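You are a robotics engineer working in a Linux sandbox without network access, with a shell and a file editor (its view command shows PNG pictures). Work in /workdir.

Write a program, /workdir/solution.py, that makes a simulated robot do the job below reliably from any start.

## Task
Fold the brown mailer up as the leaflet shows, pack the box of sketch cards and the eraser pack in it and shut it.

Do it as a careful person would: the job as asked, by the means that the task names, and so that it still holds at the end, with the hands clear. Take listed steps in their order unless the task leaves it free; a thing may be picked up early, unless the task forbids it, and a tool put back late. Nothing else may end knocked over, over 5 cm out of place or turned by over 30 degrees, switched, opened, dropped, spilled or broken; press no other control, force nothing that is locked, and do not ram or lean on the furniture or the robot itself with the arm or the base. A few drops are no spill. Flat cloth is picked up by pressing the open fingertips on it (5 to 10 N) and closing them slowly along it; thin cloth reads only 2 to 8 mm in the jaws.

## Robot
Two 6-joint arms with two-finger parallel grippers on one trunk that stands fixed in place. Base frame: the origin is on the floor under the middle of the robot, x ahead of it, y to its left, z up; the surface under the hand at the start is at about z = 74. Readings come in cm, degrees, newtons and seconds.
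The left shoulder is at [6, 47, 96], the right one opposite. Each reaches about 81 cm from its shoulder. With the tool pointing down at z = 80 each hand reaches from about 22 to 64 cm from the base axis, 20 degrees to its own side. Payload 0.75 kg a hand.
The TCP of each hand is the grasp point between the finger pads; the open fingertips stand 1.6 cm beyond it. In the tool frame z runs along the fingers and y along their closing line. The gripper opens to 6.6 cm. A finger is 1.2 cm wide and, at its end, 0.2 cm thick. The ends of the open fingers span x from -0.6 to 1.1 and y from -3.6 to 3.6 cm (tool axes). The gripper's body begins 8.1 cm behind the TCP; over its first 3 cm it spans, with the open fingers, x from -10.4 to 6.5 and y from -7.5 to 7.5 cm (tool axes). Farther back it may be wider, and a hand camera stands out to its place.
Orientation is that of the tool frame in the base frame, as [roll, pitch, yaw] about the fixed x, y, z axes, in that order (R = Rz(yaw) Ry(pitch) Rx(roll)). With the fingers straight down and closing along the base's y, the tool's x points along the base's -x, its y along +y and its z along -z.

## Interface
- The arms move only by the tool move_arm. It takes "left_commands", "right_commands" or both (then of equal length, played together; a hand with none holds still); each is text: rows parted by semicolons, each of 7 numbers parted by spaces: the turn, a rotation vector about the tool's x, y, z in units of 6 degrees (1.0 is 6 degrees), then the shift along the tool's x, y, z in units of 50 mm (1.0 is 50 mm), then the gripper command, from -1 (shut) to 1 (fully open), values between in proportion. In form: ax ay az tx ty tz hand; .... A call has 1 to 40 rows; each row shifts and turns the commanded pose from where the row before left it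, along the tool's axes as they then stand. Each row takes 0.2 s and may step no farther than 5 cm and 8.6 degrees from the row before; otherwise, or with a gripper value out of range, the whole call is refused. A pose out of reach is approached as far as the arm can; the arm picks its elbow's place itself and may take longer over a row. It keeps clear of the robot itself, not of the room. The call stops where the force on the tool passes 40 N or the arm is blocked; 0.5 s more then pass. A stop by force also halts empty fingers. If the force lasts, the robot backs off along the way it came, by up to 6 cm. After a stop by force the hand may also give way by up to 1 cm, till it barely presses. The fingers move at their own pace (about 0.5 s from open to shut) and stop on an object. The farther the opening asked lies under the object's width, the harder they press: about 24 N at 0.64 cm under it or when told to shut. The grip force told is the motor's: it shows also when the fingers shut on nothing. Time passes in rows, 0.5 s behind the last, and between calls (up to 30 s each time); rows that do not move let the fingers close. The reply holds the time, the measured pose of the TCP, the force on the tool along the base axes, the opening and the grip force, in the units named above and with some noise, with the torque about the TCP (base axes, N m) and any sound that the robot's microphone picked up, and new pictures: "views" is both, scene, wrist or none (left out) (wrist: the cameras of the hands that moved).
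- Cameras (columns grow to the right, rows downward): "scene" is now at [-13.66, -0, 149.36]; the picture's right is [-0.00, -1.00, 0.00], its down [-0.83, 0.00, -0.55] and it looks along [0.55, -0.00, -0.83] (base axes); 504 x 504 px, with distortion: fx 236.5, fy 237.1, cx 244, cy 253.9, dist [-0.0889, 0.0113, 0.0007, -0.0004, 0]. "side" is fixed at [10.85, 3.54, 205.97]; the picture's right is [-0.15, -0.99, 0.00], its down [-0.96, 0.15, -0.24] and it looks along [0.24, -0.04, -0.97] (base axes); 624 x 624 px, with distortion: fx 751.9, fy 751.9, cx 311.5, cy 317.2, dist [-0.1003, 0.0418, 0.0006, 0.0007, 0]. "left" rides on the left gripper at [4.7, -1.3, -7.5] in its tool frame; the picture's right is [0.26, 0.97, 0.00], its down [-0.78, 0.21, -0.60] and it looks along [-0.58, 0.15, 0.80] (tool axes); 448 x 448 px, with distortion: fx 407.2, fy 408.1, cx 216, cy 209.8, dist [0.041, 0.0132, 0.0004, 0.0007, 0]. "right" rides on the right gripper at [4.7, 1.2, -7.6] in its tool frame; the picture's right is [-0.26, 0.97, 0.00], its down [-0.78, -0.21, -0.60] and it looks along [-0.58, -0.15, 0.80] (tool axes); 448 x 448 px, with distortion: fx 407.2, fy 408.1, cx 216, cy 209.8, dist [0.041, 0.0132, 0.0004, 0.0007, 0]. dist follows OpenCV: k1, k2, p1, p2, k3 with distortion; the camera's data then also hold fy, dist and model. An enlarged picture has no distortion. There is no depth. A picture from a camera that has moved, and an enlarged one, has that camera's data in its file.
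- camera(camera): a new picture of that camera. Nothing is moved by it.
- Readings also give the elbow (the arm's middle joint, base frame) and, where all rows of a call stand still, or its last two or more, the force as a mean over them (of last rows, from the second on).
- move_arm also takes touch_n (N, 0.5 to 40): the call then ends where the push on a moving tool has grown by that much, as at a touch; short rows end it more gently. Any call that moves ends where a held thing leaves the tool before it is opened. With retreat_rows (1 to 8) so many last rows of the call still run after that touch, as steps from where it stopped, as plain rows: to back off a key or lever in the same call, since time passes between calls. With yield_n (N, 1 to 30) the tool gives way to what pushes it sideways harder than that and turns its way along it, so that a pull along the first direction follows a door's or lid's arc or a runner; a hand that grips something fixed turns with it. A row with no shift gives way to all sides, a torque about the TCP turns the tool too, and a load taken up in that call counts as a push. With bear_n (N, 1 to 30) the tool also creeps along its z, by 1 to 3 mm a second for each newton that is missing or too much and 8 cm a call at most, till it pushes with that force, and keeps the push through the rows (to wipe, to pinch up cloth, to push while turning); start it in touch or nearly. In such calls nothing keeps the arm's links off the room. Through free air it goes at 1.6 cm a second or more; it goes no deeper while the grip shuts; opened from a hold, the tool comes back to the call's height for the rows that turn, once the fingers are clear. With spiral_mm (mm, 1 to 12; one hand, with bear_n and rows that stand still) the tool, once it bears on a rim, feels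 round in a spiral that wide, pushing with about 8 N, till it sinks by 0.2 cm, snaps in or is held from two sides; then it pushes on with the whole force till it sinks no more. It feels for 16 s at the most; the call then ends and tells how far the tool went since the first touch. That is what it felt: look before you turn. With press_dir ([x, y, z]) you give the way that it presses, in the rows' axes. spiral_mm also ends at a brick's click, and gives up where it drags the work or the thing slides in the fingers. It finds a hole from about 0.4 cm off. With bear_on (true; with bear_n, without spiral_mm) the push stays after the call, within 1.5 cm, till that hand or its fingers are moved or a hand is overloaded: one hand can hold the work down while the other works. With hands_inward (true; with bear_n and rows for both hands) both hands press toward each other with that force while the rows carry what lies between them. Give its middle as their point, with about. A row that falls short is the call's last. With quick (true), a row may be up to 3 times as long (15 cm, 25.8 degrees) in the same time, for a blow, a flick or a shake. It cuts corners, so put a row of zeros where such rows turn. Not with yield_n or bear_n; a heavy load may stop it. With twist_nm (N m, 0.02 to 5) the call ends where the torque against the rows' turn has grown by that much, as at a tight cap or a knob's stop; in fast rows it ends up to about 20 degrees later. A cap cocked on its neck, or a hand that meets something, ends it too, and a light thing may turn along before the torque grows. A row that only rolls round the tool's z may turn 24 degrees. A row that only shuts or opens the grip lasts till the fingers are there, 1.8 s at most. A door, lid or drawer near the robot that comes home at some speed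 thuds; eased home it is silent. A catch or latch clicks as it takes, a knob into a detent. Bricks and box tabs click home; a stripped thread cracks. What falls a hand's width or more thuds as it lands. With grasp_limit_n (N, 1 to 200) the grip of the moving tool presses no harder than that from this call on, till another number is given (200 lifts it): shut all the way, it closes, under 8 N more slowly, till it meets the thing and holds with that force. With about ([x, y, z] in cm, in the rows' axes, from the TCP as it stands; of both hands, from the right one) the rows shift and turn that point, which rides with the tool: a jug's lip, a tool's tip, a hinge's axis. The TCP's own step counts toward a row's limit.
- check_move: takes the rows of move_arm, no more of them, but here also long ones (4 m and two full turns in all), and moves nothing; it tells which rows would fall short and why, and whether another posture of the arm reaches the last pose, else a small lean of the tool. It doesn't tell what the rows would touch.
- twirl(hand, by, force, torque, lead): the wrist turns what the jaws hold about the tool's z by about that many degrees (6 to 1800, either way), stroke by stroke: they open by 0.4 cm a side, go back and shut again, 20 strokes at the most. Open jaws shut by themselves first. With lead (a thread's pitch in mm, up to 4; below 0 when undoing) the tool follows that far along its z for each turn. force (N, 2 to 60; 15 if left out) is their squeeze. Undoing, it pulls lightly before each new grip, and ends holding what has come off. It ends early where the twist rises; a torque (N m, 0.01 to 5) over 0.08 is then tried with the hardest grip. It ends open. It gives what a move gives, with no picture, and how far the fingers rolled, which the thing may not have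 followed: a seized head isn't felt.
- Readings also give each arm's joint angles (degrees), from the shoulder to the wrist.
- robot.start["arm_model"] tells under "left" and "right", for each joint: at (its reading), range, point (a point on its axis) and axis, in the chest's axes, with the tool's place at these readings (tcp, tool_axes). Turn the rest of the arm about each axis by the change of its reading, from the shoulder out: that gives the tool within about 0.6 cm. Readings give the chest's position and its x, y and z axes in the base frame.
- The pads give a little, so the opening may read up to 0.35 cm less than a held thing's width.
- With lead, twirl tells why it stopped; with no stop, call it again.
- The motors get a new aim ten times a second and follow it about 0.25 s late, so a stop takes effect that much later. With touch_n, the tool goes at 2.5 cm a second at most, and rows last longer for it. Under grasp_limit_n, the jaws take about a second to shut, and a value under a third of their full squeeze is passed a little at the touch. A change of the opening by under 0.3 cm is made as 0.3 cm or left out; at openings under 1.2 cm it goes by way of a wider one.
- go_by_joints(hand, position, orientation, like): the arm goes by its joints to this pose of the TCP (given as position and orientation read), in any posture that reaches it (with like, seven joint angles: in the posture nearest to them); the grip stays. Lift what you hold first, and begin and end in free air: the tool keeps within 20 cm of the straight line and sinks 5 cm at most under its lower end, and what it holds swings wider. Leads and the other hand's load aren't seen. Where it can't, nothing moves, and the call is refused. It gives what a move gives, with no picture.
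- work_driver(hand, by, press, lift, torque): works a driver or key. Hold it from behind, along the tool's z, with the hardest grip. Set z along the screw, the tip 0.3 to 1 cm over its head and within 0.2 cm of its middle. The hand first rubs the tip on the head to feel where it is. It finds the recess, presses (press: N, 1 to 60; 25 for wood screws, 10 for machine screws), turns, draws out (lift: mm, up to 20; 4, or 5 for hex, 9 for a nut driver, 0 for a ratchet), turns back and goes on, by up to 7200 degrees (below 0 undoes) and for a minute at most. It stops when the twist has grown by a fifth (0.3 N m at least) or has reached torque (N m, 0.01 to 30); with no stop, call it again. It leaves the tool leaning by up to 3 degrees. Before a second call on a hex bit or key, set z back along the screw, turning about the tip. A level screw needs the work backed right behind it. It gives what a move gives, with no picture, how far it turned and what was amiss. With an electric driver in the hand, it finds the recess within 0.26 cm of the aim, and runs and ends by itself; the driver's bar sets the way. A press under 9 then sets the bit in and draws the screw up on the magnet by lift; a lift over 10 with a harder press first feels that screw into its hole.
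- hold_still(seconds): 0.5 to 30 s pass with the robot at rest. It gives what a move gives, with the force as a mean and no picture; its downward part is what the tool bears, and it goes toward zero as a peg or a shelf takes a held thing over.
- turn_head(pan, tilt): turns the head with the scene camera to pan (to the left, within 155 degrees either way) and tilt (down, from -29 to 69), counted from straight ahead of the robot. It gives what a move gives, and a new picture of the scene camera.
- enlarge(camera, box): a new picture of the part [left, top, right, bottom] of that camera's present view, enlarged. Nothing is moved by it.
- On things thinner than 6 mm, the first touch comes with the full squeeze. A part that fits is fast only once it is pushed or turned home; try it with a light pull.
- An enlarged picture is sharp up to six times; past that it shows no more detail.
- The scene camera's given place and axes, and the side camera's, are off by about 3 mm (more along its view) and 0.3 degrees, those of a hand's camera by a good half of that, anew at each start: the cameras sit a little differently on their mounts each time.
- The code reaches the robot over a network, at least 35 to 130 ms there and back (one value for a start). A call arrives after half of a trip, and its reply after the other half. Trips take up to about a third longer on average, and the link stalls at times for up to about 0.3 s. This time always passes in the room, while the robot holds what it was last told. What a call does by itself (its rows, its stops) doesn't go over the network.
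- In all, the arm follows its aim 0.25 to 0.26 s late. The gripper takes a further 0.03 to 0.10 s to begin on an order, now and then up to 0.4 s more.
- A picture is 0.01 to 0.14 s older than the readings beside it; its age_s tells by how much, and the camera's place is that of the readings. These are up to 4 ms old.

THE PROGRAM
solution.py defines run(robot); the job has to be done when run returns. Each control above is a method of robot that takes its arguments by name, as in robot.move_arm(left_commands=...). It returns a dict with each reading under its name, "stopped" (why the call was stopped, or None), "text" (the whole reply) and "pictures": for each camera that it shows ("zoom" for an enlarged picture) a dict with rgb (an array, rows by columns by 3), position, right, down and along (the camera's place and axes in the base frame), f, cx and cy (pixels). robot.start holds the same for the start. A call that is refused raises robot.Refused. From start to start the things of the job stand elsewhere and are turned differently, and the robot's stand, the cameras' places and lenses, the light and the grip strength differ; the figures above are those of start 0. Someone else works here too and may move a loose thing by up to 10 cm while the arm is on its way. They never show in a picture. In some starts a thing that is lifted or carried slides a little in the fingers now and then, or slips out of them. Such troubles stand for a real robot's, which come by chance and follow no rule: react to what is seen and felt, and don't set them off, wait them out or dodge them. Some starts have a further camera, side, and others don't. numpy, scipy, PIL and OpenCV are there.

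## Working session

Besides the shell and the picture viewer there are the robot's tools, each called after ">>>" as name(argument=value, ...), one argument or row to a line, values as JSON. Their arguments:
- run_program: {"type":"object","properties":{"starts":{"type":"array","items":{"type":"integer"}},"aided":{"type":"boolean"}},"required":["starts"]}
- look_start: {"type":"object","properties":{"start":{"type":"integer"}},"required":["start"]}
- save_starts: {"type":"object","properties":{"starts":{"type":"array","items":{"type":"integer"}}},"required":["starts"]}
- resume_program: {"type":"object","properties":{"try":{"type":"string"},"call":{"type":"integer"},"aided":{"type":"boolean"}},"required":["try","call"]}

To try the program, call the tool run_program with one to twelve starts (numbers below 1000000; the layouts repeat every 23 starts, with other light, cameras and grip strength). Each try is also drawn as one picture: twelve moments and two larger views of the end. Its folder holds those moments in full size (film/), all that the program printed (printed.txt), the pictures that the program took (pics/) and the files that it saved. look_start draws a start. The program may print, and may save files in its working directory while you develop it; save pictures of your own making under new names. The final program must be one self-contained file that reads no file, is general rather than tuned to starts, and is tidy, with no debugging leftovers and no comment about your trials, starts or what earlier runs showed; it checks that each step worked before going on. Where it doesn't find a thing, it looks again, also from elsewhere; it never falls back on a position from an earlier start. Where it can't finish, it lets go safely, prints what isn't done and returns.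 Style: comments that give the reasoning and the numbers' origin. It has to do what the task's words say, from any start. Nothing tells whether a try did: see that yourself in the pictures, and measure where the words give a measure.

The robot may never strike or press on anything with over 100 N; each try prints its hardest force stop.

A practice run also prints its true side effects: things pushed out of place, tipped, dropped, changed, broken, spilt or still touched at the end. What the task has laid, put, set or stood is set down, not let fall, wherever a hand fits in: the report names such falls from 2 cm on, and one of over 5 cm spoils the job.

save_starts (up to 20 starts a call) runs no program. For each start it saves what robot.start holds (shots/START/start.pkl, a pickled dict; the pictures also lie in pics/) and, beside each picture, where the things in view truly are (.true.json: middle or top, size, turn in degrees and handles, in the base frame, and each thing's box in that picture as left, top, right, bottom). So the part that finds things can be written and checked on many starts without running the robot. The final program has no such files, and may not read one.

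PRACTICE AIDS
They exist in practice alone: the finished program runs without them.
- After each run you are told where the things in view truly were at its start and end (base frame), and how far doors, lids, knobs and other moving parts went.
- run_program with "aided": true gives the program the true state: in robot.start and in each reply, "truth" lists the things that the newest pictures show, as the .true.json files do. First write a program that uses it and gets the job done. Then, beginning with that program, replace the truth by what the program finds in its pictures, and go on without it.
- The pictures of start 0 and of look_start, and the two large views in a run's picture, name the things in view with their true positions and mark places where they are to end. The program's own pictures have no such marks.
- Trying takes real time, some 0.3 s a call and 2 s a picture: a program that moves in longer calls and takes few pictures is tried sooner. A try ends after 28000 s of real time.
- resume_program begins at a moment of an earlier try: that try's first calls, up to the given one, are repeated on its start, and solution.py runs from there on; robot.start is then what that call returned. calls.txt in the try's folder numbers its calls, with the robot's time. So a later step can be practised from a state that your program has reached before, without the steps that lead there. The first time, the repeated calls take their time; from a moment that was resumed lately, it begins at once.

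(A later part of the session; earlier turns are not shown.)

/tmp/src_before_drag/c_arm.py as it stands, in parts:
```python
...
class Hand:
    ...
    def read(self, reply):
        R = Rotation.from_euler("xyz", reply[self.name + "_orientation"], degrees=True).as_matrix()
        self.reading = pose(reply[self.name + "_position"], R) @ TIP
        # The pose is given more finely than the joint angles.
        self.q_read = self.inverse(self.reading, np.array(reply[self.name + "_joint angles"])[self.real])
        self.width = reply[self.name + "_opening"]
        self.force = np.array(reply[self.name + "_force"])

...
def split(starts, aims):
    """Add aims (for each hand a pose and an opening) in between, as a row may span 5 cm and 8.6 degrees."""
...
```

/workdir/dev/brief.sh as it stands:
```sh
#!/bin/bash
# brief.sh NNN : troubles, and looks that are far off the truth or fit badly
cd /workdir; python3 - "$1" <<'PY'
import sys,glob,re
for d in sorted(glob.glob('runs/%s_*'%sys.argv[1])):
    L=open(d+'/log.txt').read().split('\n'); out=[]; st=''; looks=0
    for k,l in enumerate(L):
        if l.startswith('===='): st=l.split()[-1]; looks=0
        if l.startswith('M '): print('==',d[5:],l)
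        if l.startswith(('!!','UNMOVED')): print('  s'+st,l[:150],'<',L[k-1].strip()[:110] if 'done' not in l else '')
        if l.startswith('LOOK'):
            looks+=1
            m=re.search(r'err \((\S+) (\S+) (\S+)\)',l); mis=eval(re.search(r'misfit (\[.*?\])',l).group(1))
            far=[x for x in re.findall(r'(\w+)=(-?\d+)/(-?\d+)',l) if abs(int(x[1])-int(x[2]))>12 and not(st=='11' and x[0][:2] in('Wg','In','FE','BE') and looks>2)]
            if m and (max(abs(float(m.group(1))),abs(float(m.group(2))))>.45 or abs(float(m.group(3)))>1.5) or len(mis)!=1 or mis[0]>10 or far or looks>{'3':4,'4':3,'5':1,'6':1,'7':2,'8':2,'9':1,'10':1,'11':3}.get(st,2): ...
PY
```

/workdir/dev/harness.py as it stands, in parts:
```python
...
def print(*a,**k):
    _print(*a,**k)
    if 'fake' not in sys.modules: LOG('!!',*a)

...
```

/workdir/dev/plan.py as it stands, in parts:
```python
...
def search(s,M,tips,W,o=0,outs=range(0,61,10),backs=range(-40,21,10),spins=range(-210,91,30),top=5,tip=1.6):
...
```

>>> run_program(
  starts=[119,95,97,116,100,101,103,94],
  aided=true,
)

```text
start 119: the program ran to its end; ended at 979 s after 352 calls; force stops 0; side effects: none; picture: runs/092_start119/film.png
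truly, at the start (base frame, cm): brown mailer middle [35.9, -5.5, 74.1], turned -121.0 degrees; box of sketch cards middle [50.4, -34.3, 74.9], turned 160.0 degrees; brown mailer inside top [36.2, -5.7, 74.3], turned -121.0 degrees; eraser pack middle [63.7, 12.1, 74.9], turned 114.0 degrees; brown mailer left front ear middle [34.5, 8.8, 74.1], turned to -0.0 degrees (shut 90.0, open 0.0); brown mailer left outer wall middle [42.0, 4.8, 74.1], turned to -0.0 degrees (shut 90.0, open 0.0); brown mailer left wall top middle [43.5, 7.4, 74.1], turned to 0.0 degrees (shut 90.0, open 0.0); brown mailer left inner wall middle [45.0, 9.9, 74.1], turned to 0.0 degrees (shut 90.0, open 0.0); brown mailer front wall middle [28.6, -1.2, 74.1], turned to 0.0 degrees (shut 90.0, open 0.0); brown mailer right back ear middle [37.2, -19.8, 74.1], turned to 0.0 degrees (shut 90.0, open 0.0); brown mailer right wall top middle [28.3, -18.4, 74.1], turned to 0.0 degrees (shut 90.0, open 0.0); brown mailer right outer wall middle [29.8, -15.8, 74.1], turned to -0.0 degrees (shut 90.0, open 0.0); brown mailer right inner wall middle [26.8, -20.9, 74.1], turned to 0.0 degrees (shut 90.0, open 0.0); brown mailer right lid wing middle [45.4, -22.9, 74.1], turned to 0.0 degrees (shut 90.0, open 0.0); brown mailer left back ear middle [49.0, 0.2, 74.1], turned to 0.0 degrees (shut 90.0, open 0.0); brown mailer back wall middle [43.3, -9.9, 74.1], turned to -0.0 degrees (shut 90.0, open 0.0)
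truly, at the end (base frame, cm): brown mailer middle [48.0, -1.7, 74.1], turned -91.0 degrees; brown mailer inside top [48.4, -1.8, 74.3], turned -91.0 degrees; eraser pack middle [48.1, 1.9, 75.2], turned -1.0 degrees; stump cup middle [39.0, 36.0, 77.0], turned -80.0 degrees; board clip middle [50.8, 29.5, 77.9], turned -90.0 degrees; board clip middle [50.8, 37.5, 77.9], turned -90.0 degrees; drawing board middle [58.0, 33.5, 82.2], turned -90.0 degrees; brown mailer right wall top middle [47.9, -10.8, 79.5], turned to 79.8 degrees (shut 90.0, open 0.0); brown mailer right front ear middle [44.6, -10.7, 76.7], turned to 89.5 degrees (shut 90.0, open 0.0); brown mailer left wall top middle [48.1, 7.3, 79.5], turned to 80.4 degrees (shut 90.0, open 0.0); brown mailer right outer wall middle [47.9, -11.1, 76.8], turned to 89.6 degrees (shut 90.0, open 0.0); brown mailer right lid wing middle [47.9, -10.0, 77.3], turned to 88.8 degrees (shut 90.0, open 0.0); brown mailer left front ear middle [44.7, 7.3, 76.7], turned to 89.5 degrees (shut 90.0, open 0.0); brown mailer right inner wall middle [47.9, -10.4, 77.0], turned to 99.3 degrees (shut 90.0, open 0.0); board holder middle [54.0, 33.5, 76.0], turned -90.0 degrees; brown mailer left outer wall middle [48.1, 7.6, 76.8], turned to 89.6 degrees (shut 90.0, open 0.0)
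truly, parts that move: brown mailer left front ear turns from 90 (shut) to 0 (open) degrees: -0 at the start, -45.7 to 172 on the way, 89.5 at the end; brown mailer left outer wall turns from 90 (shut) to 0 (open) degrees: -0 at the start, -0 to 90.5 on the way, 89.6 at the end; brown mailer left wall top turns from 90 (shut) to 0 (open) degrees: 0 at the start, 0 to 99 on the way, 80.4 at the end; brown mailer left inner wall turns from 90 (shut) to 0 (open) degrees: 0 at the start, 0 to 109.6 on the way, 99.2 at the end; brown mailer front wall turns from 90 (shut) to 0 (open) degrees: 0 at the start, 0 to 153.5 on the way, 89.4 at the end; brown mailer right back ear turns from 90 (shut) to 0 (open) degrees: 0 at the start, -47.2 to 172 on the way, 89.5 at the end; brown mailer right wall top turns from 90 (shut) to 0 (open) degrees: 0 at the start, 0 to 99.4 on the way, 79.8 at the end; brown mailer right outer wall turns from 90 (shut) to 0 (open) degrees: -0 at the start, -0 to 90.5 on the way, 89.6 at the end
Looking again, as the left hand did not get where it was meant to.
all done, t=979

start 95: the program ran to its end; ended at 906 s after 334 calls; force stops 0; side effects: none; picture: runs/092_start95/film.png
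truly, at the start (base frame, cm): brown mailer middle [33.2, -1.1, 74.1], turned -122.0 degrees; box of sketch cards middle [35.2, -29.3, 74.9], turned -79.0 degrees; brown mailer inside top [33.5, -1.3, 74.3], turned -122.0 degrees; eraser pack middle [54.3, 23.3, 74.9], turned -133.0 degrees; brown mailer left front ear middle [32.1, 13.2, 74.1], turned to -0.0 degrees (shut 90.0, open 0.0); brown mailer left outer wall middle [39.5, 9.1, 74.1], turned to -0.0 degrees (shut 90.0, open 0.0); brown mailer left wall top middle [41.1, 11.6, 74.1], turned to 0.0 degrees (shut 90.0, open 0.0); brown mailer left inner wall middle [42.6, 14.1, 74.1], turned to 0.0 degrees (shut 90.0, open 0.0); brown mailer front wall middle [26.0, 3.4, 74.1], turned to 0.0 degrees (shut 90.0, open 0.0); brown mailer left back ear middle [46.5, 4.3, 74.1], turned to 0.0 degrees (shut 90.0, open 0.0); brown mailer right outer wall middle [26.9, -11.3, 74.1], turned to -0.0 degrees (shut 90.0, open 0.0); brown mailer right wall top middle [25.3, -13.9, 74.1], turned to 0.0 degrees (shut 90.0, open 0.0); brown mailer right inner wall middle [23.8, -16.4, 74.1], turned to 0.0 degrees (shut 90.0, open 0.0); brown mailer back wall middle [40.5, -5.6, 74.1], turned to -0.0 degrees (shut 90.0, open 0.0); brown mailer right front ear middle [20.0, -6.5, 74.1], turned to -0.0 degrees (shut 90.0, open 0.0); brown mailer right back ear middle [34.3, -15.4, 74.1], turned to 0.0 degrees (shut 90.0, open 0.0)
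truly, at the end (base frame, cm): brown mailer middle [48.5, -1.8, 74.1], turned -89.0 degrees; box of sketch cards middle [49.5, -4.5, 75.2], turned 1.0 degrees; eraser pack middle [48.4, 1.8, 75.2], turned -180.0 degrees; board clip middle [45.8, 39.5, 77.9], turned -90.0 degrees; stump cup middle [34.0, 46.0, 77.0], turned -80.0 degrees; drawing board middle [53.0, 43.5, 82.2], turned -90.0 degrees; brown mailer right wall top middle [48.6, -10.8, 79.5], turned to 87.6 degrees (shut 90.0, open 0.0); brown mailer right front ear middle [45.3, -10.9, 76.7], turned to 89.5 degrees (shut 90.0, open 0.0); board clip middle [45.8, 47.5, 77.9], turned -90.0 degrees; brown mailer left wall top middle [48.4, 7.2, 79.5], turned to 87.9 degrees (shut 90.0, open 0.0); brown mailer right outer wall middle [48.6, -11.2, 76.8], turned to 89.5 degrees (shut 90.0, open 0.0); brown mailer right lid wing middle [48.6, -10.1, 77.3], turned to 88.8 degrees (shut 90.0, open 0.0); brown mailer left front ear middle [45.1, 7.2, 76.7], turned to 89.5 degrees (shut 90.0, open 0.0); brown mailer right inner wall middle [48.6, -10.5, 76.9], turned to 91.7 degrees (shut 90.0, open 0.0); board holder middle [49.0, 43.5, 76.0], turned -90.0 degrees; brown mailer left outer wall middle [48.4, 7.5, 76.8], turned to 89.5 degrees (shut 90.0, open 0.0)
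truly, parts that move: brown mailer left front ear turns from 90 (shut) to 0 (open) degrees: -0 at the start, -46.1 to 172 on the way, 89.5 at the end; brown mailer left outer wall turns from 90 (shut) to 0 (open) degrees: -0 at the start, -0 to 90.6 on the way, 89.5 at the end; brown mailer left wall top turns from 90 (shut) to 0 (open) degrees: 0 at the start, 0 to 98.6 on the way, 87.9 at the end; brown mailer left inner wall turns from 90 (shut) to 0 (open) degrees: 0 at the start, 0 to 111.3 on the way, 91.8 at the end; brown mailer front wall turns from 90 (shut) to 0 (open) degrees: 0 at the start, 0 to 153.8 on the way, 89.4 at the end; brown mailer left back ear turns from 90 (shut) to 0 (open) degrees: 0 at the start, -47.3 to 172 on the way, 89.6 at the end; brown mailer right outer wall turns from 90 (shut) to 0 (open) degrees: -0 at the start, -0 to 90.5 on the way, 89.5 at the end; brown mailer right wall top turns from 90 (shut) to 0 (open) degrees: 0 at the start, 0 to 99.3 on the way, 87.6 at the end
all done, t=906

start 97: the program ran to its end; ended at 964 s after 339 calls; force stops 0; side effects: none; picture: runs/092_start97/film.png
truly, at the start (base frame, cm): brown mailer middle [37.5, 9.1, 74.1], turned -109.0 degrees; box of sketch cards middle [52.5, -27.2, 74.9], turned 132.0 degrees; brown mailer inside top [37.9, 8.9, 74.3], turned -109.0 degrees; eraser pack middle [61.3, 29.7, 74.9], turned 168.0 degrees; brown mailer right inner wall middle [31.6, -7.9, 74.1], turned to 0.0 degrees (shut 90.0, open 0.0); brown mailer right wall top middle [32.6, -5.1, 74.1], turned to 0.0 degrees (shut 90.0, open 0.0); brown mailer right outer wall middle [33.6, -2.3, 74.1], turned to -0.0 degrees (shut 90.0, open 0.0); brown mailer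 right back ear middle [41.7, -4.6, 74.1], turned to 0.0 degrees (shut 90.0, open 0.0); brown mailer right front ear middle [25.7, 0.9, 74.1], turned to -0.0 degrees (shut 90.0, open 0.0); pencil ledge middle [26.5, 73.0, 75.1], turned -90.0 degrees; brown mailer right lid wing middle [50.3, -6.1, 74.1], turned to 0.0 degrees (shut 90.0, open 0.0); easel base middle [40.5, 75.0, 75.0], turned -90.0 degrees; brown mailer back wall middle [45.6, 6.3, 74.1], turned to -0.0 degrees (shut 90.0, open 0.0); brown mailer front wall middle [29.4, 11.9, 74.1], turned to 0.0 degrees (shut 90.0, open 0.0); brown mailer lid middle [53.5, 3.5, 74.1], turned to -0.0 degrees (shut 90.0, open 0.0); stump cup middle [34.0, 51.0, 77.0], turned -80.0 degrees
truly, at the end (base frame, cm): brown mailer middle [48.5, -1.5, 74.1], turned -90.0 degrees; box of sketch cards middle [49.4, -4.5, 75.2], turned 180.0 degrees; brown mailer inside top [48.9, -1.5, 74.3], turned -90.0 degrees; eraser pack middle [48.4, 2.0, 75.2], turned -1.0 degrees; board clip middle [45.8, 44.5, 77.9], turned -90.0 degrees; brown mailer right wall top middle [48.5, -10.5, 79.5], turned to 87.5 degrees (shut 90.0, open 0.0); brown mailer right front ear middle [45.1, -10.5, 76.7], turned to 89.5 degrees (shut 90.0, open 0.0); brown mailer left wall top middle [48.4, 7.6, 79.5], turned to 88.0 degrees (shut 90.0, open 0.0); stump cup middle [34.0, 51.0, 77.0], turned -80.0 degrees; brown mailer right outer wall middle [48.5, -10.8, 76.8], turned to 89.5 degrees (shut 90.0, open 0.0); drawing board middle [53.0, 48.5, 82.2], turned -90.0 degrees; brown mailer right lid wing middle [48.5, -9.7, 77.3], turned to 88.8 degrees (shut 90.0, open 0.0); brown mailer right inner wall middle [48.5, -10.1, 76.9], turned to 91.7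 degrees (shut 90.0, open 0.0); brown mailer left front ear middle [45.1, 7.5, 76.7], turned to 89.5 degrees (shut 90.0, open 0.0); brown mailer left outer wall middle [48.4, 7.9, 76.8], turned to 89.5 degrees (shut 90.0, open 0.0); brown mailer left lid wing middle [48.4, 6.8, 77.3], turned to 88.3 degrees (shut 90.0, open 0.0)
truly, parts that move: brown mailer right inner wall turns from 90 (shut) to 0 (open) degrees: 0 at the start, 0 to 112.7 on the way, 91.7 at the end; brown mailer right wall top turns from 90 (shut) to 0 (open) degrees: 0 at the start, 0 to 98.6 on the way, 87.5 at the end; brown mailer right outer wall turns from 90 (shut) to 0 (open) degrees: -0 at the start, -0 to 90.6 on the way, 89.5 at the end; brown mailer right back ear turns from 90 (shut) to 0 (open) degrees: 0 at the start, -47.5 to 172 on the way, 89.5 at the end; brown mailer right front ear turns from 90 (shut) to 0 (open) degrees: -0 at the start, -46.1 to 172 on the way, 89.5 at the end; brown mailer right lid wing turns from 90 (shut) to 0 (open) degrees: 0 at the start, 0 to 88.8 on the way, 88.8 at the end; brown mailer back wall turns from 90 (shut) to 0 (open) degrees: -0 at the start, -0 to 153.5 on the way, 90.8 at the end; brown mailer front wall turns from 90 (shut) to 0 (open) degrees: 0 at the start, 0 to 153.8 on the way, 89.4 at the end
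Looking again, as the box of sketch cards is not where it was seen.
all done, t=964

start 116: the program ran to its end; ended at 941 s after 337 calls; force stops 0; side effects: none; picture: runs/092_start116/film.png
truly, at the start (base frame, cm): brown mailer middle [39.2, -14.4, 74.1], turned -89.0 degrees; box of sketch cards middle [54.5, -30.6, 74.9], turned 164.0 degrees; brown mailer inside top [39.6, -14.4, 74.3], turned -89.0 degrees; eraser pack middle [55.5, 4.5, 74.9], turned -156.0 degrees; brown mailer left inner wall middle [38.8, 3.5, 74.1], turned to 0.0 degrees (shut 90.0, open 0.0); brown mailer left wall top middle [38.9, 0.6, 74.1], turned to 0.0 degrees (shut 90.0, open 0.0); brown mailer left outer wall middle [38.9, -2.4, 74.1], turned to -0.0 degrees (shut 90.0, open 0.0); brown mailer left front ear middle [30.5, -3.1, 74.1], turned to -0.0 degrees (shut 90.0, open 0.0); brown mailer left back ear middle [47.4, -2.6, 74.1], turned to 0.0 degrees (shut 90.0, open 0.0); brown mailer front wall middle [30.7, -14.6, 74.1], turned to 0.0 degrees (shut 90.0, open 0.0); brown mailer back wall middle [47.8, -14.2, 74.1], turned to -0.0 degrees (shut 90.0, open 0.0); brown mailer left lid wing middle [56.1, -3.9, 74.1], turned to 0.0 degrees (shut 90.0, open 0.0); board clip middle [45.8, 29.5, 77.9], turned -90.0 degrees; brown mailer lid middle [56.2, -14.0, 74.1], turned to -0.0 degrees (shut 90.0, open 0.0); brown mailer right front ear middle [31.1, -26.2, 74.1], turned to -0.0 degrees (shut 90.0, open 0.0); brown mailer right outer wall middle [39.5, -26.4, 74.1], turned to -0.0 degrees (shut 90.0, open 0.0)
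truly, at the end (base frame, cm): brown mailer middle [47.9, -1.9, 74.1], turned -89.0 degrees; box of sketch cards middle [48.9, -4.4, 75.2], turned -179.0 degrees; brown mailer inside top [48.3, -1.9, 74.3], turned -89.0 degrees; eraser pack middle [47.4, 1.9, 75.2], turned 180.0 degrees; stump cup middle [34.0, 36.0, 77.0], turned -80.0 degrees; board clip middle [45.8, 29.5, 77.9], turned -90.0 degrees; drawing board middle [53.0, 33.5, 82.2], turned -90.0 degrees; board clip middle [45.8, 37.5, 77.9], turned -90.0 degrees; board holder middle [49.0, 33.5, 76.0], turned -90.0 degrees; brown mailer right wall top middle [48.1, -10.9, 79.5], turned to 87.7 degrees (shut 90.0, open 0.0); brown mailer right front ear middle [44.7, -10.9, 76.7], turned to 89.5 degrees (shut 90.0, open 0.0); brown mailer left wall top middle [47.8, 7.1, 79.5], turned to 87.7 degrees (shut 90.0, open 0.0); brown mailer left front ear middle [44.5, 7.1, 76.7], turned to 89.5 degrees (shut 90.0, open 0.0); brown mailer right outer wall middle [48.1, -11.2, 76.8], turned to 89.5 degrees (shut 90.0, open 0.0); brown mailer right lid wing middle [48.0, -10.1, 77.3], turned to 88.8 degrees (shut 90.0, open 0.0); brown mailer right inner wall middle [48.0, -10.5, 76.9], turned to 91.5 degrees (shut 90.0, open 0.0)
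truly, parts that move: brown mailer left inner wall turns from 90 (shut) to 0 (open) degrees: 0 at the start, 0 to 111.8 on the way, 91.6 at the end; brown mailer left wall top turns from 90 (shut) to 0 (open) degrees: 0 at the start, 0 to 99 on the way, 87.7 at the end; brown mailer left outer wall turns from 90 (shut) to 0 (open) degrees: -0 at the start, -0 to 90.5 on the way, 89.5 at the end; brown mailer left front ear turns from 90 (shut) to 0 (open) degrees: -0 at the start, -46 to 172 on the way, 89.5 at the end; brown mailer left back ear turns from 90 (shut) to 0 (open) degrees: 0 at the start, -47.4 to 172 on the way, 89.5 at the end; brown mailer front wall turns from 90 (shut) to 0 (open) degrees: 0 at the start, 0 to 153.7 on the way, 89.4 at the end; brown mailer back wall turns from 90 (shut) to 0 (open) degrees: -0 at the start, -0 to 153.9 on the way, 90.8 at the end; brown mailer left lid wing turns from 90 (shut) to 0 (open) degrees: 0 at the start, 0 to 88.7 on the way, 88.6 at the end
all done, t=940

start 100: the program ran to its end; ended at 894 s after 320 calls; force stops 0; side effects: none; picture: runs/092_start100/film.png
truly, at the start (base frame, cm): brown mailer middle [34.0, 1.3, 74.1], turned -102.0 degrees; box of sketch cards middle [45.2, -25.2, 74.9], turned 77.0 degrees; brown mailer inside top [34.4, 1.2, 74.3], turned -102.0 degrees; eraser pack middle [51.1, 20.4, 74.9], turned -157.0 degrees; brown mailer right back ear middle [39.9, -11.8, 74.1], turned to 0.0 degrees (shut 90.0, open 0.0); brown mailer right inner wall middle [30.3, -16.3, 74.1], turned to 0.0 degrees (shut 90.0, open 0.0); brown mailer right wall top middle [30.9, -13.4, 74.1], turned to 0.0 degrees (shut 90.0, open 0.0); brown mailer right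 outer wall middle [31.5, -10.5, 74.1], turned to -0.0 degrees (shut 90.0, open 0.0); brown mailer right lid wing middle [48.7, -12.2, 74.1], turned to 0.0 degrees (shut 90.0, open 0.0); brown mailer right front ear middle [23.4, -8.3, 74.1], turned to -0.0 degrees (shut 90.0, open 0.0); brown mailer left front ear middle [28.2, 14.3, 74.1], turned to -0.0 degrees (shut 90.0, open 0.0); brown mailer back wall middle [42.4, -0.5, 74.1], turned to -0.0 degrees (shut 90.0, open 0.0); brown mailer left outer wall middle [36.5, 13.0, 74.1], turned to -0.0 degrees (shut 90.0, open 0.0); brown mailer left wall top middle [37.2, 15.9, 74.1], turned to 0.0 degrees (shut 90.0, open 0.0); brown mailer left inner wall middle [37.8, 18.8, 74.1], turned to 0.0 degrees (shut 90.0, open 0.0); brown mailer lid middle [50.6, -2.3, 74.1], turned to -0.0 degrees (shut 90.0, open 0.0)
truly, at the end (base frame, cm): brown mailer middle [47.7, -1.4, 74.1], turned -90.0 degrees; brown mailer inside top [48.1, -1.4, 74.3], turned -90.0 degrees; eraser pack middle [47.3, 2.3, 75.2], turned 179.0 degrees; board clip middle [45.8, 39.5, 77.9], turned -90.0 degrees; stump cup middle [34.0, 46.0, 77.0], turned -80.0 degrees; drawing board middle [53.0, 43.5, 82.2], turned -90.0 degrees; brown mailer right wall top middle [47.7, -10.4, 79.5], turned to 87.6 degrees (shut 90.0, open 0.0); brown mailer right front ear middle [44.4, -10.4, 76.7], turned to 89.5 degrees (shut 90.0, open 0.0); board clip middle [45.8, 47.5, 77.9], turned -90.0 degrees; brown mailer left wall top middle [47.7, 7.6, 79.5], turned to 87.7 degrees (shut 90.0, open 0.0); brown mailer right outer wall middle [47.7, -10.8, 76.8], turned to 89.5 degrees (shut 90.0, open 0.0); brown mailer left front ear middle [44.4, 7.6, 76.7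], turned to 89.5 degrees (shut 90.0, open 0.0); brown mailer right lid wing middle [47.7, -9.6, 77.3], turned to 88.8 degrees (shut 90.0, open 0.0); brown mailer right inner wall middle [47.7, -10.0, 76.9], turned to 91.6 degrees (shut 90.0, open 0.0); board holder middle [49.0, 43.5, 76.0], turned -90.0 degrees; brown mailer left outer wall middle [47.7, 8.0, 76.8], turned to 89.5 degrees (shut 90.0, open 0.0)
truly, parts that move: brown mailer right back ear turns from 90 (shut) to 0 (open) degrees: 0 at the start, -48 to 172 on the way, 89.5 at the end; brown mailer right inner wall turns from 90 (shut) to 0 (open) degrees: 0 at the start, 0 to 113.6 on the way, 91.6 at the end; brown mailer right wall top turns from 90 (shut) to 0 (open) degrees: 0 at the start, 0 to 98.6 on the way, 87.6 at the end; brown mailer right outer wall turns from 90 (shut) to 0 (open) degrees: -0 at the start, -0 to 90.6 on the way, 89.5 at the end; brown mailer right lid wing turns from 90 (shut) to 0 (open) degrees: 0 at the start, -0.5 to 88.8 on the way, 88.8 at the end; brown mailer right front ear turns from 90 (shut) to 0 (open) degrees: -0 at the start, -46.3 to 172 on the way, 89.5 at the end; brown mailer left front ear turns from 90 (shut) to 0 (open) degrees: -0 at the start, -45.6 to 172 on the way, 89.5 at the end; brown mailer back wall turns from 90 (shut) to 0 (open) degrees: -0 at the start, -0 to 153.9 on the way, 90.8 at the end
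all done, t=894

start 101: the program ran to its end; ended at 909 s after 329 calls; force stops 0; side effects: none; picture: runs/092_start101/film.png
truly, at the start (base frame, cm): brown mailer middle [31.5, -7.1, 74.1], turned -78.0 degrees; box of sketch cards middle [50.6, -29.5, 74.9], turned 93.0 degrees; brown mailer inside top [31.9, -7.0, 74.3], turned -78.0 degrees; eraser pack middle [54.0, 19.8, 74.9], turned -167.0 degrees; brown mailer right outer wall middle [34.0, -18.8, 74.1], turned to -0.0 degrees (shut 90.0, open 0.0); brown mailer right wall top middle [34.6, -21.7, 74.1], turned to 0.0 degrees (shut 90.0, open 0.0); brown mailer right inner wall middle [35.2, -24.6, 74.1], turned to 0.0 degrees (shut 90.0, open 0.0); brown mailer right back ear middle [42.1, -16.7, 74.1], turned to 0.0 degrees (shut 90.0, open 0.0); brown mailer right front ear middle [25.7, -20.1, 74.1], turned to -0.0 degrees (shut 90.0, open 0.0); brown mailer right lid wing middle [50.3, -13.5, 74.1], turned to 0.0 degrees (shut 90.0, open 0.0); brown mailer back wall middle [39.9, -5.3, 74.1], turned to -0.0 degrees (shut 90.0, open 0.0); brown mailer left back ear middle [37.4, 6.0, 74.1], turned to 0.0 degrees (shut 90.0, open 0.0); brown mailer left wall top middle [28.5, 7.6, 74.1], turned to 0.0 degrees (shut 90.0, open 0.0); brown mailer left outer wall middle [29.1, 4.7, 74.1], turned to -0.0 degrees (shut 90.0, open 0.0); brown mailer front wall middle [23.2, -8.8, 74.1], turned to 0.0 degrees (shut 90.0, open 0.0); brown mailer left inner wall middle [27.9, 10.5, 74.1], turned to 0.0 degrees (shut 90.0, open 0.0)
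truly, at the end (base frame, cm): brown mailer middle [48.2, -1.3, 74.1], turned -90.0 degrees; box of sketch cards middle [48.4, -4.1, 75.2], turned -179.0 degrees; brown mailer inside top [48.6, -1.3, 74.3], turned -90.0 degrees; eraser pack middle [48.1, 2.4, 75.2], turned -180.0 degrees; board clip middle [45.8, 34.5, 77.9], turned -90.0 degrees; stump cup middle [34.0, 41.0, 77.0], turned -80.0 degrees; drawing board middle [53.0, 38.5, 82.2], turned -90.0 degrees; board clip middle [45.8, 42.5, 77.9], turned -90.0 degrees; brown mailer right wall top middle [48.3, -10.3, 79.5], turned to 87.7 degrees (shut 90.0, open 0.0); brown mailer right front ear middle [44.9, -10.3, 76.7], turned to 89.5 degrees (shut 90.0, open 0.0); board holder middle [49.0, 38.5, 76.0], turned -90.0 degrees; brown mailer left wall top middle [48.2, 7.7, 79.5], turned to 88.1 degrees (shut 90.0, open 0.0); brown mailer right outer wall middle [48.3, -10.7, 76.8], turned to 89.5 degrees (shut 90.0, open 0.0); brown mailer right lid wing middle [48.3, -9.6, 77.3], turned to 88.8 degrees (shut 90.0, open 0.0); brown mailer right inner wall middle [48.3, -10.0, 76.9], turned to 91.6 degrees (shut 90.0, open 0.0); brown mailer left front ear middle [44.9, 7.7, 76.7], turned to 89.5 degrees (shut 90.0, open 0.0)
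truly, parts that move: brown mailer right outer wall turns from 90 (shut) to 0 (open) degrees: -0 at the start, -0 to 90.5 on the way, 89.5 at the end; brown mailer right wall top turns from 90 (shut) to 0 (open) degrees: 0 at the start, 0 to 99.4 on the way, 87.7 at the end; brown mailer right inner wall turns from 90 (shut) to 0 (open) degrees: 0 at the start, 0 to 112.4 on the way, 91.6 at the end; brown mailer right back ear turns from 90 (shut) to 0 (open) degrees: 0 at the start, -47.9 to 172 on the way, 89.5 at the end; brown mailer right front ear turns from 90 (shut) to 0 (open) degrees: -0 at the start, -46.5 to 172 on the way, 89.5 at the end; brown mailer right lid wing turns from 90 (shut) to 0 (open) degrees: 0 at the start, -3 to 88.8 on the way, 88.8 at the end; brown mailer back wall turns from 90 (shut) to 0 (open) degrees: -0 at the start, -0 to 153.9 on the way, 90.8 at the end; brown mailer left back ear turns from 90 (shut) to 0 (open) degrees: 0 at the start, -48.3 to 172 on the way, 89.5 at the end
Looking again, as the eraser pack is not where it was seen.
all done, t=909

start 103: the program ran to its end; ended at 883 s after 320 calls; force stops 0; side effects: none; picture: runs/092_start103/film.png
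truly, at the start (base frame, cm): brown mailer middle [36.6, -5.9, 74.1], turned -82.0 degrees; box of sketch cards middle [54.8, -19.6, 74.9], turned 155.0 degrees; brown mailer inside top [37.0, -5.8, 74.3], turned -82.0 degrees; eraser pack middle [55.1, 31.8, 74.9], turned -24.0 degrees; brown mailer left inner wall middle [33.9, 11.9, 74.1], turned to 0.0 degrees (shut 90.0, open 0.0); brown mailer left wall top middle [34.4, 9.0, 74.1], turned to 0.0 degrees (shut 90.0, open 0.0); brown mailer left outer wall middle [34.8, 6.0, 74.1], turned to -0.0 degrees (shut 90.0, open 0.0); brown mailer left front ear middle [26.5, 4.3, 74.1], turned to -0.0 degrees (shut 90.0, open 0.0); brown mailer left back ear middle [43.2, 6.8, 74.1], turned to 0.0 degrees (shut 90.0, open 0.0); brown mailer right front ear middle [29.9, -18.6, 74.1], turned to -0.0 degrees (shut 90.0, open 0.0); brown mailer right outer wall middle [38.3, -17.7, 74.1], turned to -0.0 degrees (shut 90.0, open 0.0); brown mailer right wall top middle [38.8, -20.7, 74.1], turned to 0.0 degrees (shut 90.0, open 0.0); brown mailer front wall middle [28.1, -7.1, 74.1], turned to 0.0 degrees (shut 90.0, open 0.0); brown mailer right inner wall middle [39.2, -23.6, 74.1], turned to 0.0 degrees (shut 90.0, open 0.0); brown mailer back wall middle [45.0, -4.6, 74.1], turned to -0.0 degrees (shut 90.0, open 0.0); brown mailer left lid wing middle [52.0, 6.7, 74.1], turned to 0.0 degrees (shut 90.0, open 0.0)
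truly, at the end (base frame, cm): brown mailer middle [47.6, -1.3, 74.1], turned -90.0 degrees; box of sketch cards middle [48.5, -4.2, 75.2], turned -179.0 degrees; brown mailer inside top [48.0, -1.3, 74.3], turned -90.0 degrees; eraser pack middle [47.6, 2.3, 75.2], turned 0.0 degrees; brown mailer right wall top middle [47.6, -10.3, 79.5], turned to 87.7 degrees (shut 90.0, open 0.0); board clip middle [45.8, 44.5, 77.9], turned -90.0 degrees; brown mailer right front ear middle [44.3, -10.3, 76.7], turned to 89.5 degrees (shut 90.0, open 0.0); brown mailer left wall top middle [47.5, 7.7, 79.5], turned to 88.5 degrees (shut 90.0, open 0.0); brown mailer right outer wall middle [47.6, -10.7, 76.8], turned to 89.5 degrees (shut 90.0, open 0.0); stump cup middle [34.0, 51.0, 77.0], turned -80.0 degrees; brown mailer right lid wing middle [47.6, -9.5, 77.3], turned to 88.8 degrees (shut 90.0, open 0.0); brown mailer right inner wall middle [47.6, -9.9, 76.9], turned to 91.5 degrees (shut 90.0, open 0.0); brown mailer left front ear middle [44.2, 7.7, 76.7], turned to 89.5 degrees (shut 90.0, open 0.0); drawing board middle [53.0, 48.5, 82.2], turned -90.0 degrees; brown mailer left outer wall middle [47.5, 8.0, 76.8], turned to 89.5 degrees (shut 90.0, open 0.0); brown mailer left lid wing middle [47.5, 7.0, 77.3], turned to 88.0 degrees (shut 90.0, open 0.0)
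truly, parts that move: brown mailer left inner wall turns from 90 (shut) to 0 (open) degrees: 0 at the start, 0 to 110.9 on the way, 91.5 at the end; brown mailer left wall top turns from 90 (shut) to 0 (open) degrees: 0 at the start, 0 to 98.8 on the way, 88.5 at the end; brown mailer left outer wall turns from 90 (shut) to 0 (open) degrees: -0 at the start, -0 to 90.5 on the way, 89.5 at the end; brown mailer left front ear turns from 90 (shut) to 0 (open) degrees: -0 at the start, -45.9 to 172 on the way, 89.5 at the end; brown mailer left back ear turns from 90 (shut) to 0 (open) degrees: 0 at the start, -47.7 to 172 on the way, 90 at the end; brown mailer right front ear turns from 90 (shut) to 0 (open) degrees: -0 at the start, -46.5 to 172 on the way, 89.5 at the end; brown mailer right outer wall turns from 90 (shut) to 0 (open) degrees: -0 at the start, -0 to 90.6 on the way, 89.5 at the end; brown mailer right wall top turns from 90 (shut) to 0 (open) degrees: 0 at the start, 0 to 98.7 on the way, 87.7 at the end
all done, t=883

start 94: the program ran to its end; ended at 927 s after 328 calls; force stops 0; side effects: none; picture: runs/092_start94/film.png
truly, at the start (base frame, cm): brown mailer middle [36.1, 1.2, 74.1], turned -97.0 degrees; box of sketch cards middle [46.7, -21.0, 74.9], turned 114.0 degrees; brown mailer inside top [36.5, 1.1, 74.3], turned -97.0 degrees; eraser pack middle [49.8, 29.0, 74.9], turned 160.0 degrees; brown mailer left inner wall middle [38.2, 19.0, 74.1], turned to 0.0 degrees (shut 90.0, open 0.0); brown mailer left wall top middle [37.9, 16.1, 74.1], turned to 0.0 degrees (shut 90.0, open 0.0); brown mailer left outer wall middle [37.5, 13.1, 74.1], turned to -0.0 degrees (shut 90.0, open 0.0); brown mailer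 right inner wall middle [34.0, -16.6, 74.1], turned to 0.0 degrees (shut 90.0, open 0.0); brown mailer left back ear middle [45.8, 11.7, 74.1], turned to 0.0 degrees (shut 90.0, open 0.0); brown mailer left front ear middle [29.1, 13.7, 74.1], turned to -0.0 degrees (shut 90.0, open 0.0); brown mailer right wall top middle [34.3, -13.7, 74.1], turned to 0.0 degrees (shut 90.0, open 0.0); brown mailer right outer wall middle [34.7, -10.7, 74.1], turned to -0.0 degrees (shut 90.0, open 0.0); brown mailer right back ear middle [43.1, -11.3, 74.1], turned to 0.0 degrees (shut 90.0, open 0.0); brown mailer right front ear middle [26.3, -9.3, 74.1], turned to -0.0 degrees (shut 90.0, open 0.0); brown mailer right lid wing middle [51.9, -10.9, 74.1], turned to 0.0 degrees (shut 90.0, open 0.0); brown mailer left lid wing middle [54.3, 9.2, 74.1], turned to 0.0 degrees (shut 90.0, open 0.0)
truly, at the end (base frame, cm): brown mailer middle [48.9, -1.4, 74.1], turned -88.0 degrees; box of sketch cards middle [49.9, -4.0, 75.2], turned -178.0 degrees; brown mailer inside top [49.3, -1.4, 74.3], turned -88.0 degrees; eraser pack middle [48.7, 2.3, 75.2], turned 0.0 degrees; board clip middle [45.8, 44.5, 77.9], turned -90.0 degrees; brown mailer right wall top middle [49.2, -10.4, 79.5], turned to 87.8 degrees (shut 90.0, open 0.0); brown mailer right front ear middle [45.9, -10.5, 76.7], turned to 89.5 degrees (shut 90.0, open 0.0); brown mailer left wall top middle [48.7, 7.6, 79.5], turned to 87.6 degrees (shut 90.0, open 0.0); stump cup middle [34.0, 51.0, 77.0], turned -80.0 degrees; drawing board middle [53.0, 48.5, 82.2], turned -90.0 degrees; brown mailer right outer wall middle [49.2, -10.8, 76.8], turned to 89.5 degrees (shut 90.0, open 0.0); brown mailer left front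 ear middle [45.3, 7.5, 76.7], turned to 89.5 degrees (shut 90.0, open 0.0); brown mailer right lid wing middle [49.2, -9.7, 77.3], turned to 88.8 degrees (shut 90.0, open 0.0); brown mailer right inner wall middle [49.2, -10.0, 76.9], turned to 91.4 degrees (shut 90.0, open 0.0); brown mailer left outer wall middle [48.7, 7.9, 76.8], turned to 89.5 degrees (shut 90.0, open 0.0); brown mailer left lid wing middle [48.7, 6.8, 77.3], turned to 88.6 degrees (shut 90.0, open 0.0)
truly, parts that move: brown mailer left inner wall turns from 90 (shut) to 0 (open) degrees: 0 at the start, -0.1 to 110.8 on the way, 91.8 at the end; brown mailer left wall top turns from 90 (shut) to 0 (open) degrees: 0 at the start, 0 to 98.7 on the way, 87.6 at the end; brown mailer left outer wall turns from 90 (shut) to 0 (open) degrees: -0 at the start, -0 to 90.6 on the way, 89.5 at the end; brown mailer right inner wall turns from 90 (shut) to 0 (open) degrees: 0 at the start, 0 to 107.8 on the way, 91.4 at the end; brown mailer left back ear turns from 90 (shut) to 0 (open) degrees: 0 at the start, -46.4 to 172 on the way, 89.5 at the end; brown mailer left front ear turns from 90 (shut) to 0 (open) degrees: -0 at the start, -45.8 to 172 on the way, 89.5 at the end; brown mailer right wall top turns from 90 (shut) to 0 (open) degrees: 0 at the start, 0 to 99.4 on the way, 87.8 at the end; brown mailer right outer wall turns from 90 (shut) to 0 (open) degrees: -0 at the start, -0 to 90.5 on the way, 89.5 at the end
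all done, t=926
```

```bash
cd /workdir; dev/brief.sh 092; cat > /tmp/drags.py <<'PY'
import glob,re,sys
for d in sorted(glob.glob('runs/%s*'%sys.argv[1])):
    L=open(d+'/log.txt').read().split('\n')
    st=None; seq=[]; last=None; pend=False
    for l in L:
        if l.startswith('===='): st=l.split()[-1]
        if re.search(r'leave:\d+<drag',l): pend=True
        m=re.match(r'LOOK #\d+ t\d+ \((\S+) (\S+) (\S+)\)',l)
        if m:
            cur=tuple(map(float,m.groups()))
            if pend and last: seq.append('s'+st+'(%.1f %.1f %.0f)>(%.1f %.1f %.0f)'%(last+cur))
            last=cur; pend=False
    print(d[5:],' '.join(seq))
PY
python3 /tmp/drags.py 092; grep -B14 -A22 "did not get" runs/092_start119/log.txt | cut -c1-180
```

```text
== 092_start100 M (34.11 1.34 -11.7) easel 43.2 34.2 leaflet 64.0 table 22.0
  s11 !! all done, t=894 < 
== 092_start101 M (31.18 -7.14 11.6) easel 43.2 28.6 leaflet 64.8 table 22.0
  s10 !! Looking again, as the eraser pack is not where it was seen. < >> taken
  s10 LOOK #285 t751 (39.68 -5.65 -2.5) err (-0.19 -0.06 0.5) tilt 0 misfit [0.2] 
  s11 !! all done, t=909 < 
== 092_start103 M (36.98 -6.00 8.2) easel 44.4 38.6 leaflet 66.0 table 22.8
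  s11 !! all done, t=883 < 
== 092_start116 M (39.61 -13.72 1.9) easel 43.6 24.6 leaflet 67.2 table 22.4
  s11 !! all done, t=940 < 
== 092_start119 M (35.90 -5.24 -30.1) easel 48.0 24.2 leaflet 69.2 table 23.6
  s2 !! Looking again, as the left hand did not get where it was meant to. < #41 come:934<slide | l 10.2 27.4 3.8 lag 0.6 -0.1 0.8 F -5 1 2 o0.00
  s2 LOOK #69 t144 (35.90 -5.24 -30.2) err (0.00 0.01 -0.1) tilt 0 misfit [0.5] 
  s3 LOOK #127 t319 (35.50 -5.43 -0.7) err (0.01 0.00 -0.3) tilt 0 misfit [0.4] back=92 BEl=-17 BEr=-16
  s11 !! all done, t=979 < 
== 092_start94 M (35.43 1.23 -7.2) easel 43.2 39.0 leaflet 63.6 table 22.0
  s11 !! all done, t=926 < 
== 092_start95 M (32.98 -0.84 -31.3) easel 43.2 34.2 leaflet 67.2 table 22.0
  s3 LOOK #109 t260 (35.53 -0.00 0.1) err (-0.13 -0.02 -0.0) tilt 0 misfit [0.4] back=91 BEl=-21 BEr=-16
  s11 !! all done, t=906 < 
== 092_start97 M (37.20 9.02 -19.1) easel 43.2 39.0 leaflet 66.8 table 22.0
  s1 !! Looking again, as the box of sketch cards is not where it was seen. < >> taken
  s3 UNMOVED? true (34.95 0.95 -3.9) taken (34.64 1.44 -4.2) < #82 come:934<hold | l -1.2 0.2 1.3 lag 0.2 -0.2 0.1 F -2 5 2 o6.59
  s11 !! all done, t=964 < 
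092_start100 s3(34.1 1.4 -12)>(34.3 0.3 -3) s4(35.4 0.0 -0)>(39.4 -0.0 -1)
092_start101 s3(31.2 -7.1 12)>(32.9 -5.6 3) s4(35.5 -5.4 -1)>(39.2 -5.5 -1)
092_start103 s3(37.0 -6.0 8)>(34.7 -1.0 2) s4(35.9 0.3 -2)>(39.2 0.4 -2)
092_start116 s3(39.5 -13.7 2)>(34.9 -6.6 2) s3(34.8 -7.0 1)>(35.6 -5.6 1) s4(35.6 -5.5 -0)>(39.4 -5.5 -0)
092_start119 s3(35.9 -5.2 -30)>(34.7 -4.8 -8) s3(34.7 -4.8 -8)>(34.4 -5.3 -2) s3(35.5 -5.2 -10)>(35.8 -5.2 -2) s4(35.5 -5.4 -1)>(39.1 -5.3 -1)
092_start94 s3(35.4 1.2 -7)>(34.5 0.1 -1) s3(35.9 0.4 -9)>(35.8 0.3 -2) s4(35.6 0.1 -0)>(39.5 -0.1 0)
092_start95 s3(33.0 -0.8 -31)>(34.4 0.8 -8) s3(34.4 0.8 -8)>(34.3 0.4 -2) s3(35.0 0.8 -6)>(35.5 0.3 -2) s4(35.5 -0.0 0)>(39.0 -0.0 -0)
092_start97 s3(37.2 9.0 -19)>(34.6 1.4 -4) s3(34.9 0.9 -6)>(35.9 0.1 -0) s4(35.9 -0.1 0)>(39.1 -0.1 -1)
CLOSE (-0.02 -0.18 -0.6)
  #29 pick:1706<set_aside | r 26.9 -17.2 2.5 lag 0.1 -0.0 0.1 F 0 -0 2 o6.60
  #30 pick:1708<set_aside | r 27.0 -17.1 0.7 lag 0.1 -0.1 0.1 F -0 -0 2 o6.60
  #31 pick:1711<set_aside | r 27.0 -17.2 0.6 lag 0.1 -0.1 0.2 F -0 -0 4 o5.54
  #32 set_aside:1788<clear_away | r 31.3 -25.9 1.8 lag 0.1 -0.1 0.2 F 4 3 -3 o5.54
  #33 put:1725<set_aside | r 31.1 -26.0 0.6 lag 0.2 -0.1 0.2 F 0 1 4 o5.54
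  #34 put:1727<set_aside | r 31.0 -26.0 0.6 lag 0.3 -0.0 0.2 F -1 -1 1 o6.60
  #35 leave:927<put | r 7.4 -20.8 30.1 lag 0.2 0.0 -0.1 F -0 -1 -2 o6.60
LOOK #36 t69 (35.90 -5.24 -30.2) err (0.00 0.00 -0.1) tilt 0 misfit [0.4] 
FIND the box of sketch cards (49.75 -43.42 -25.2) in M (31.17 -26.04 5.0)  true (49.83 -43.48 155.7) tilt 0
saved s1 call 38 t 68.7
==== stage 2
FIND the eraser pack (63.28 12.47 113.4) in M (14.76 29.07 143.6)  true (63.50 12.68 114.7) tilt 0
  #41 come:934<slide | l 10.2 27.4 3.8 lag 0.6 -0.1 0.8 F -5 1 2 o0.00
!! Looking again, as the left hand did not get where it was meant to.
  #42 withdraw:986<clear_away | l 10.0 27.5 3.4 lag 0.2 -0.0 0.4 F -3 1 2 o1.00
  #43 withdraw:986<clear_away | l 6.7 25.8 8.3 lag 0.0 -0.0 0.2 F 6 -1 -2 o1.00
  #44 withdraw:986<clear_away | l 6.7 25.7 19.8 lag 0.0 0.2 0.2 F 0 -0 -2 o1.00
  #45 leave:927<withdraw | l -19.6 25.8 30.7 lag -0.0 0.1 -0.7 F 2 -1 1 o1.00
  #46 park:923<withdraw | l -19.6 25.9 30.3 lag 0.0 0.0 -0.3 F -3 -1 -2 o1.00 | r 7.4 -20.8 30.3 lag 0.1 0.0 -0.3 F 1 4 1 o6.60
LOOK #47 t93 (35.90 -5.24 -30.2) err (0.00 0.00 -0.1) tilt 0 misfit [0.4] 
FIND the eraser pack (63.28 12.47 113.4) in M (14.76 29.07 143.6)  true (63.50 12.68 114.7) tilt 0
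  #50 come:934<slide | l 10.4 27.4 4.3 lag 0.4 -0.1 0.4 F -3 0 2 o0.00
   >> taken
CLOSE (0.08 -0.15 1.8)
  #53 slide:1748<set_aside | l 15.0 29.1 2.0 lag -0.3 0.0 -0.2 F -5 1 7 o0.00
  #54 slide:1749<set_aside | l 8.4 26.9 2.1 lag -0.2 -0.3 -0.3 F 5 1 3 o0.00
  #55 leave:927<unhold | l -19.6 25.8 30.8 lag 0.0 0.2 -0.8 F 4 -1 2 o0.00
LOOK #56 t116 (35.90 -5.24 -30.2) err (0.00 0.00 -0.1) tilt 0 misfit [0.4] 
FIND the eraser pack (56.49 13.74 115.2) in M (8.26 26.76 145.4)  true (56.68 14.00 115.7) tilt 0
  #59 come:934<pick | l 8.6 26.5 6.1 lag -0.2 0.1 -0.1 F 1 -0 3 o6.60
   >> taken
CLOSE (-0.10 -0.27 0.3)
  #62 pick:1706<set_aside | l 8.6 26.9 2.7 lag -0.1 0.0 -0.1 F 1 0 2 o6.60
  #63 pick:1708<set_aside | l 8.4 27.0 0.9 lag 0.0 -0.0 -0.1 F 1 -0 2 o6.60
  #64 pick:1711<set_aside | l 8.3 27.1 0.5 lag 0.1 -0.1 0.3 F 2 0 1 o3.89
  #65 set_aside:1788<clear_away | l -23.2 24.1 2.4 lag -0.5 0.1 -0.4 F -3 -0 0 o3.89
```

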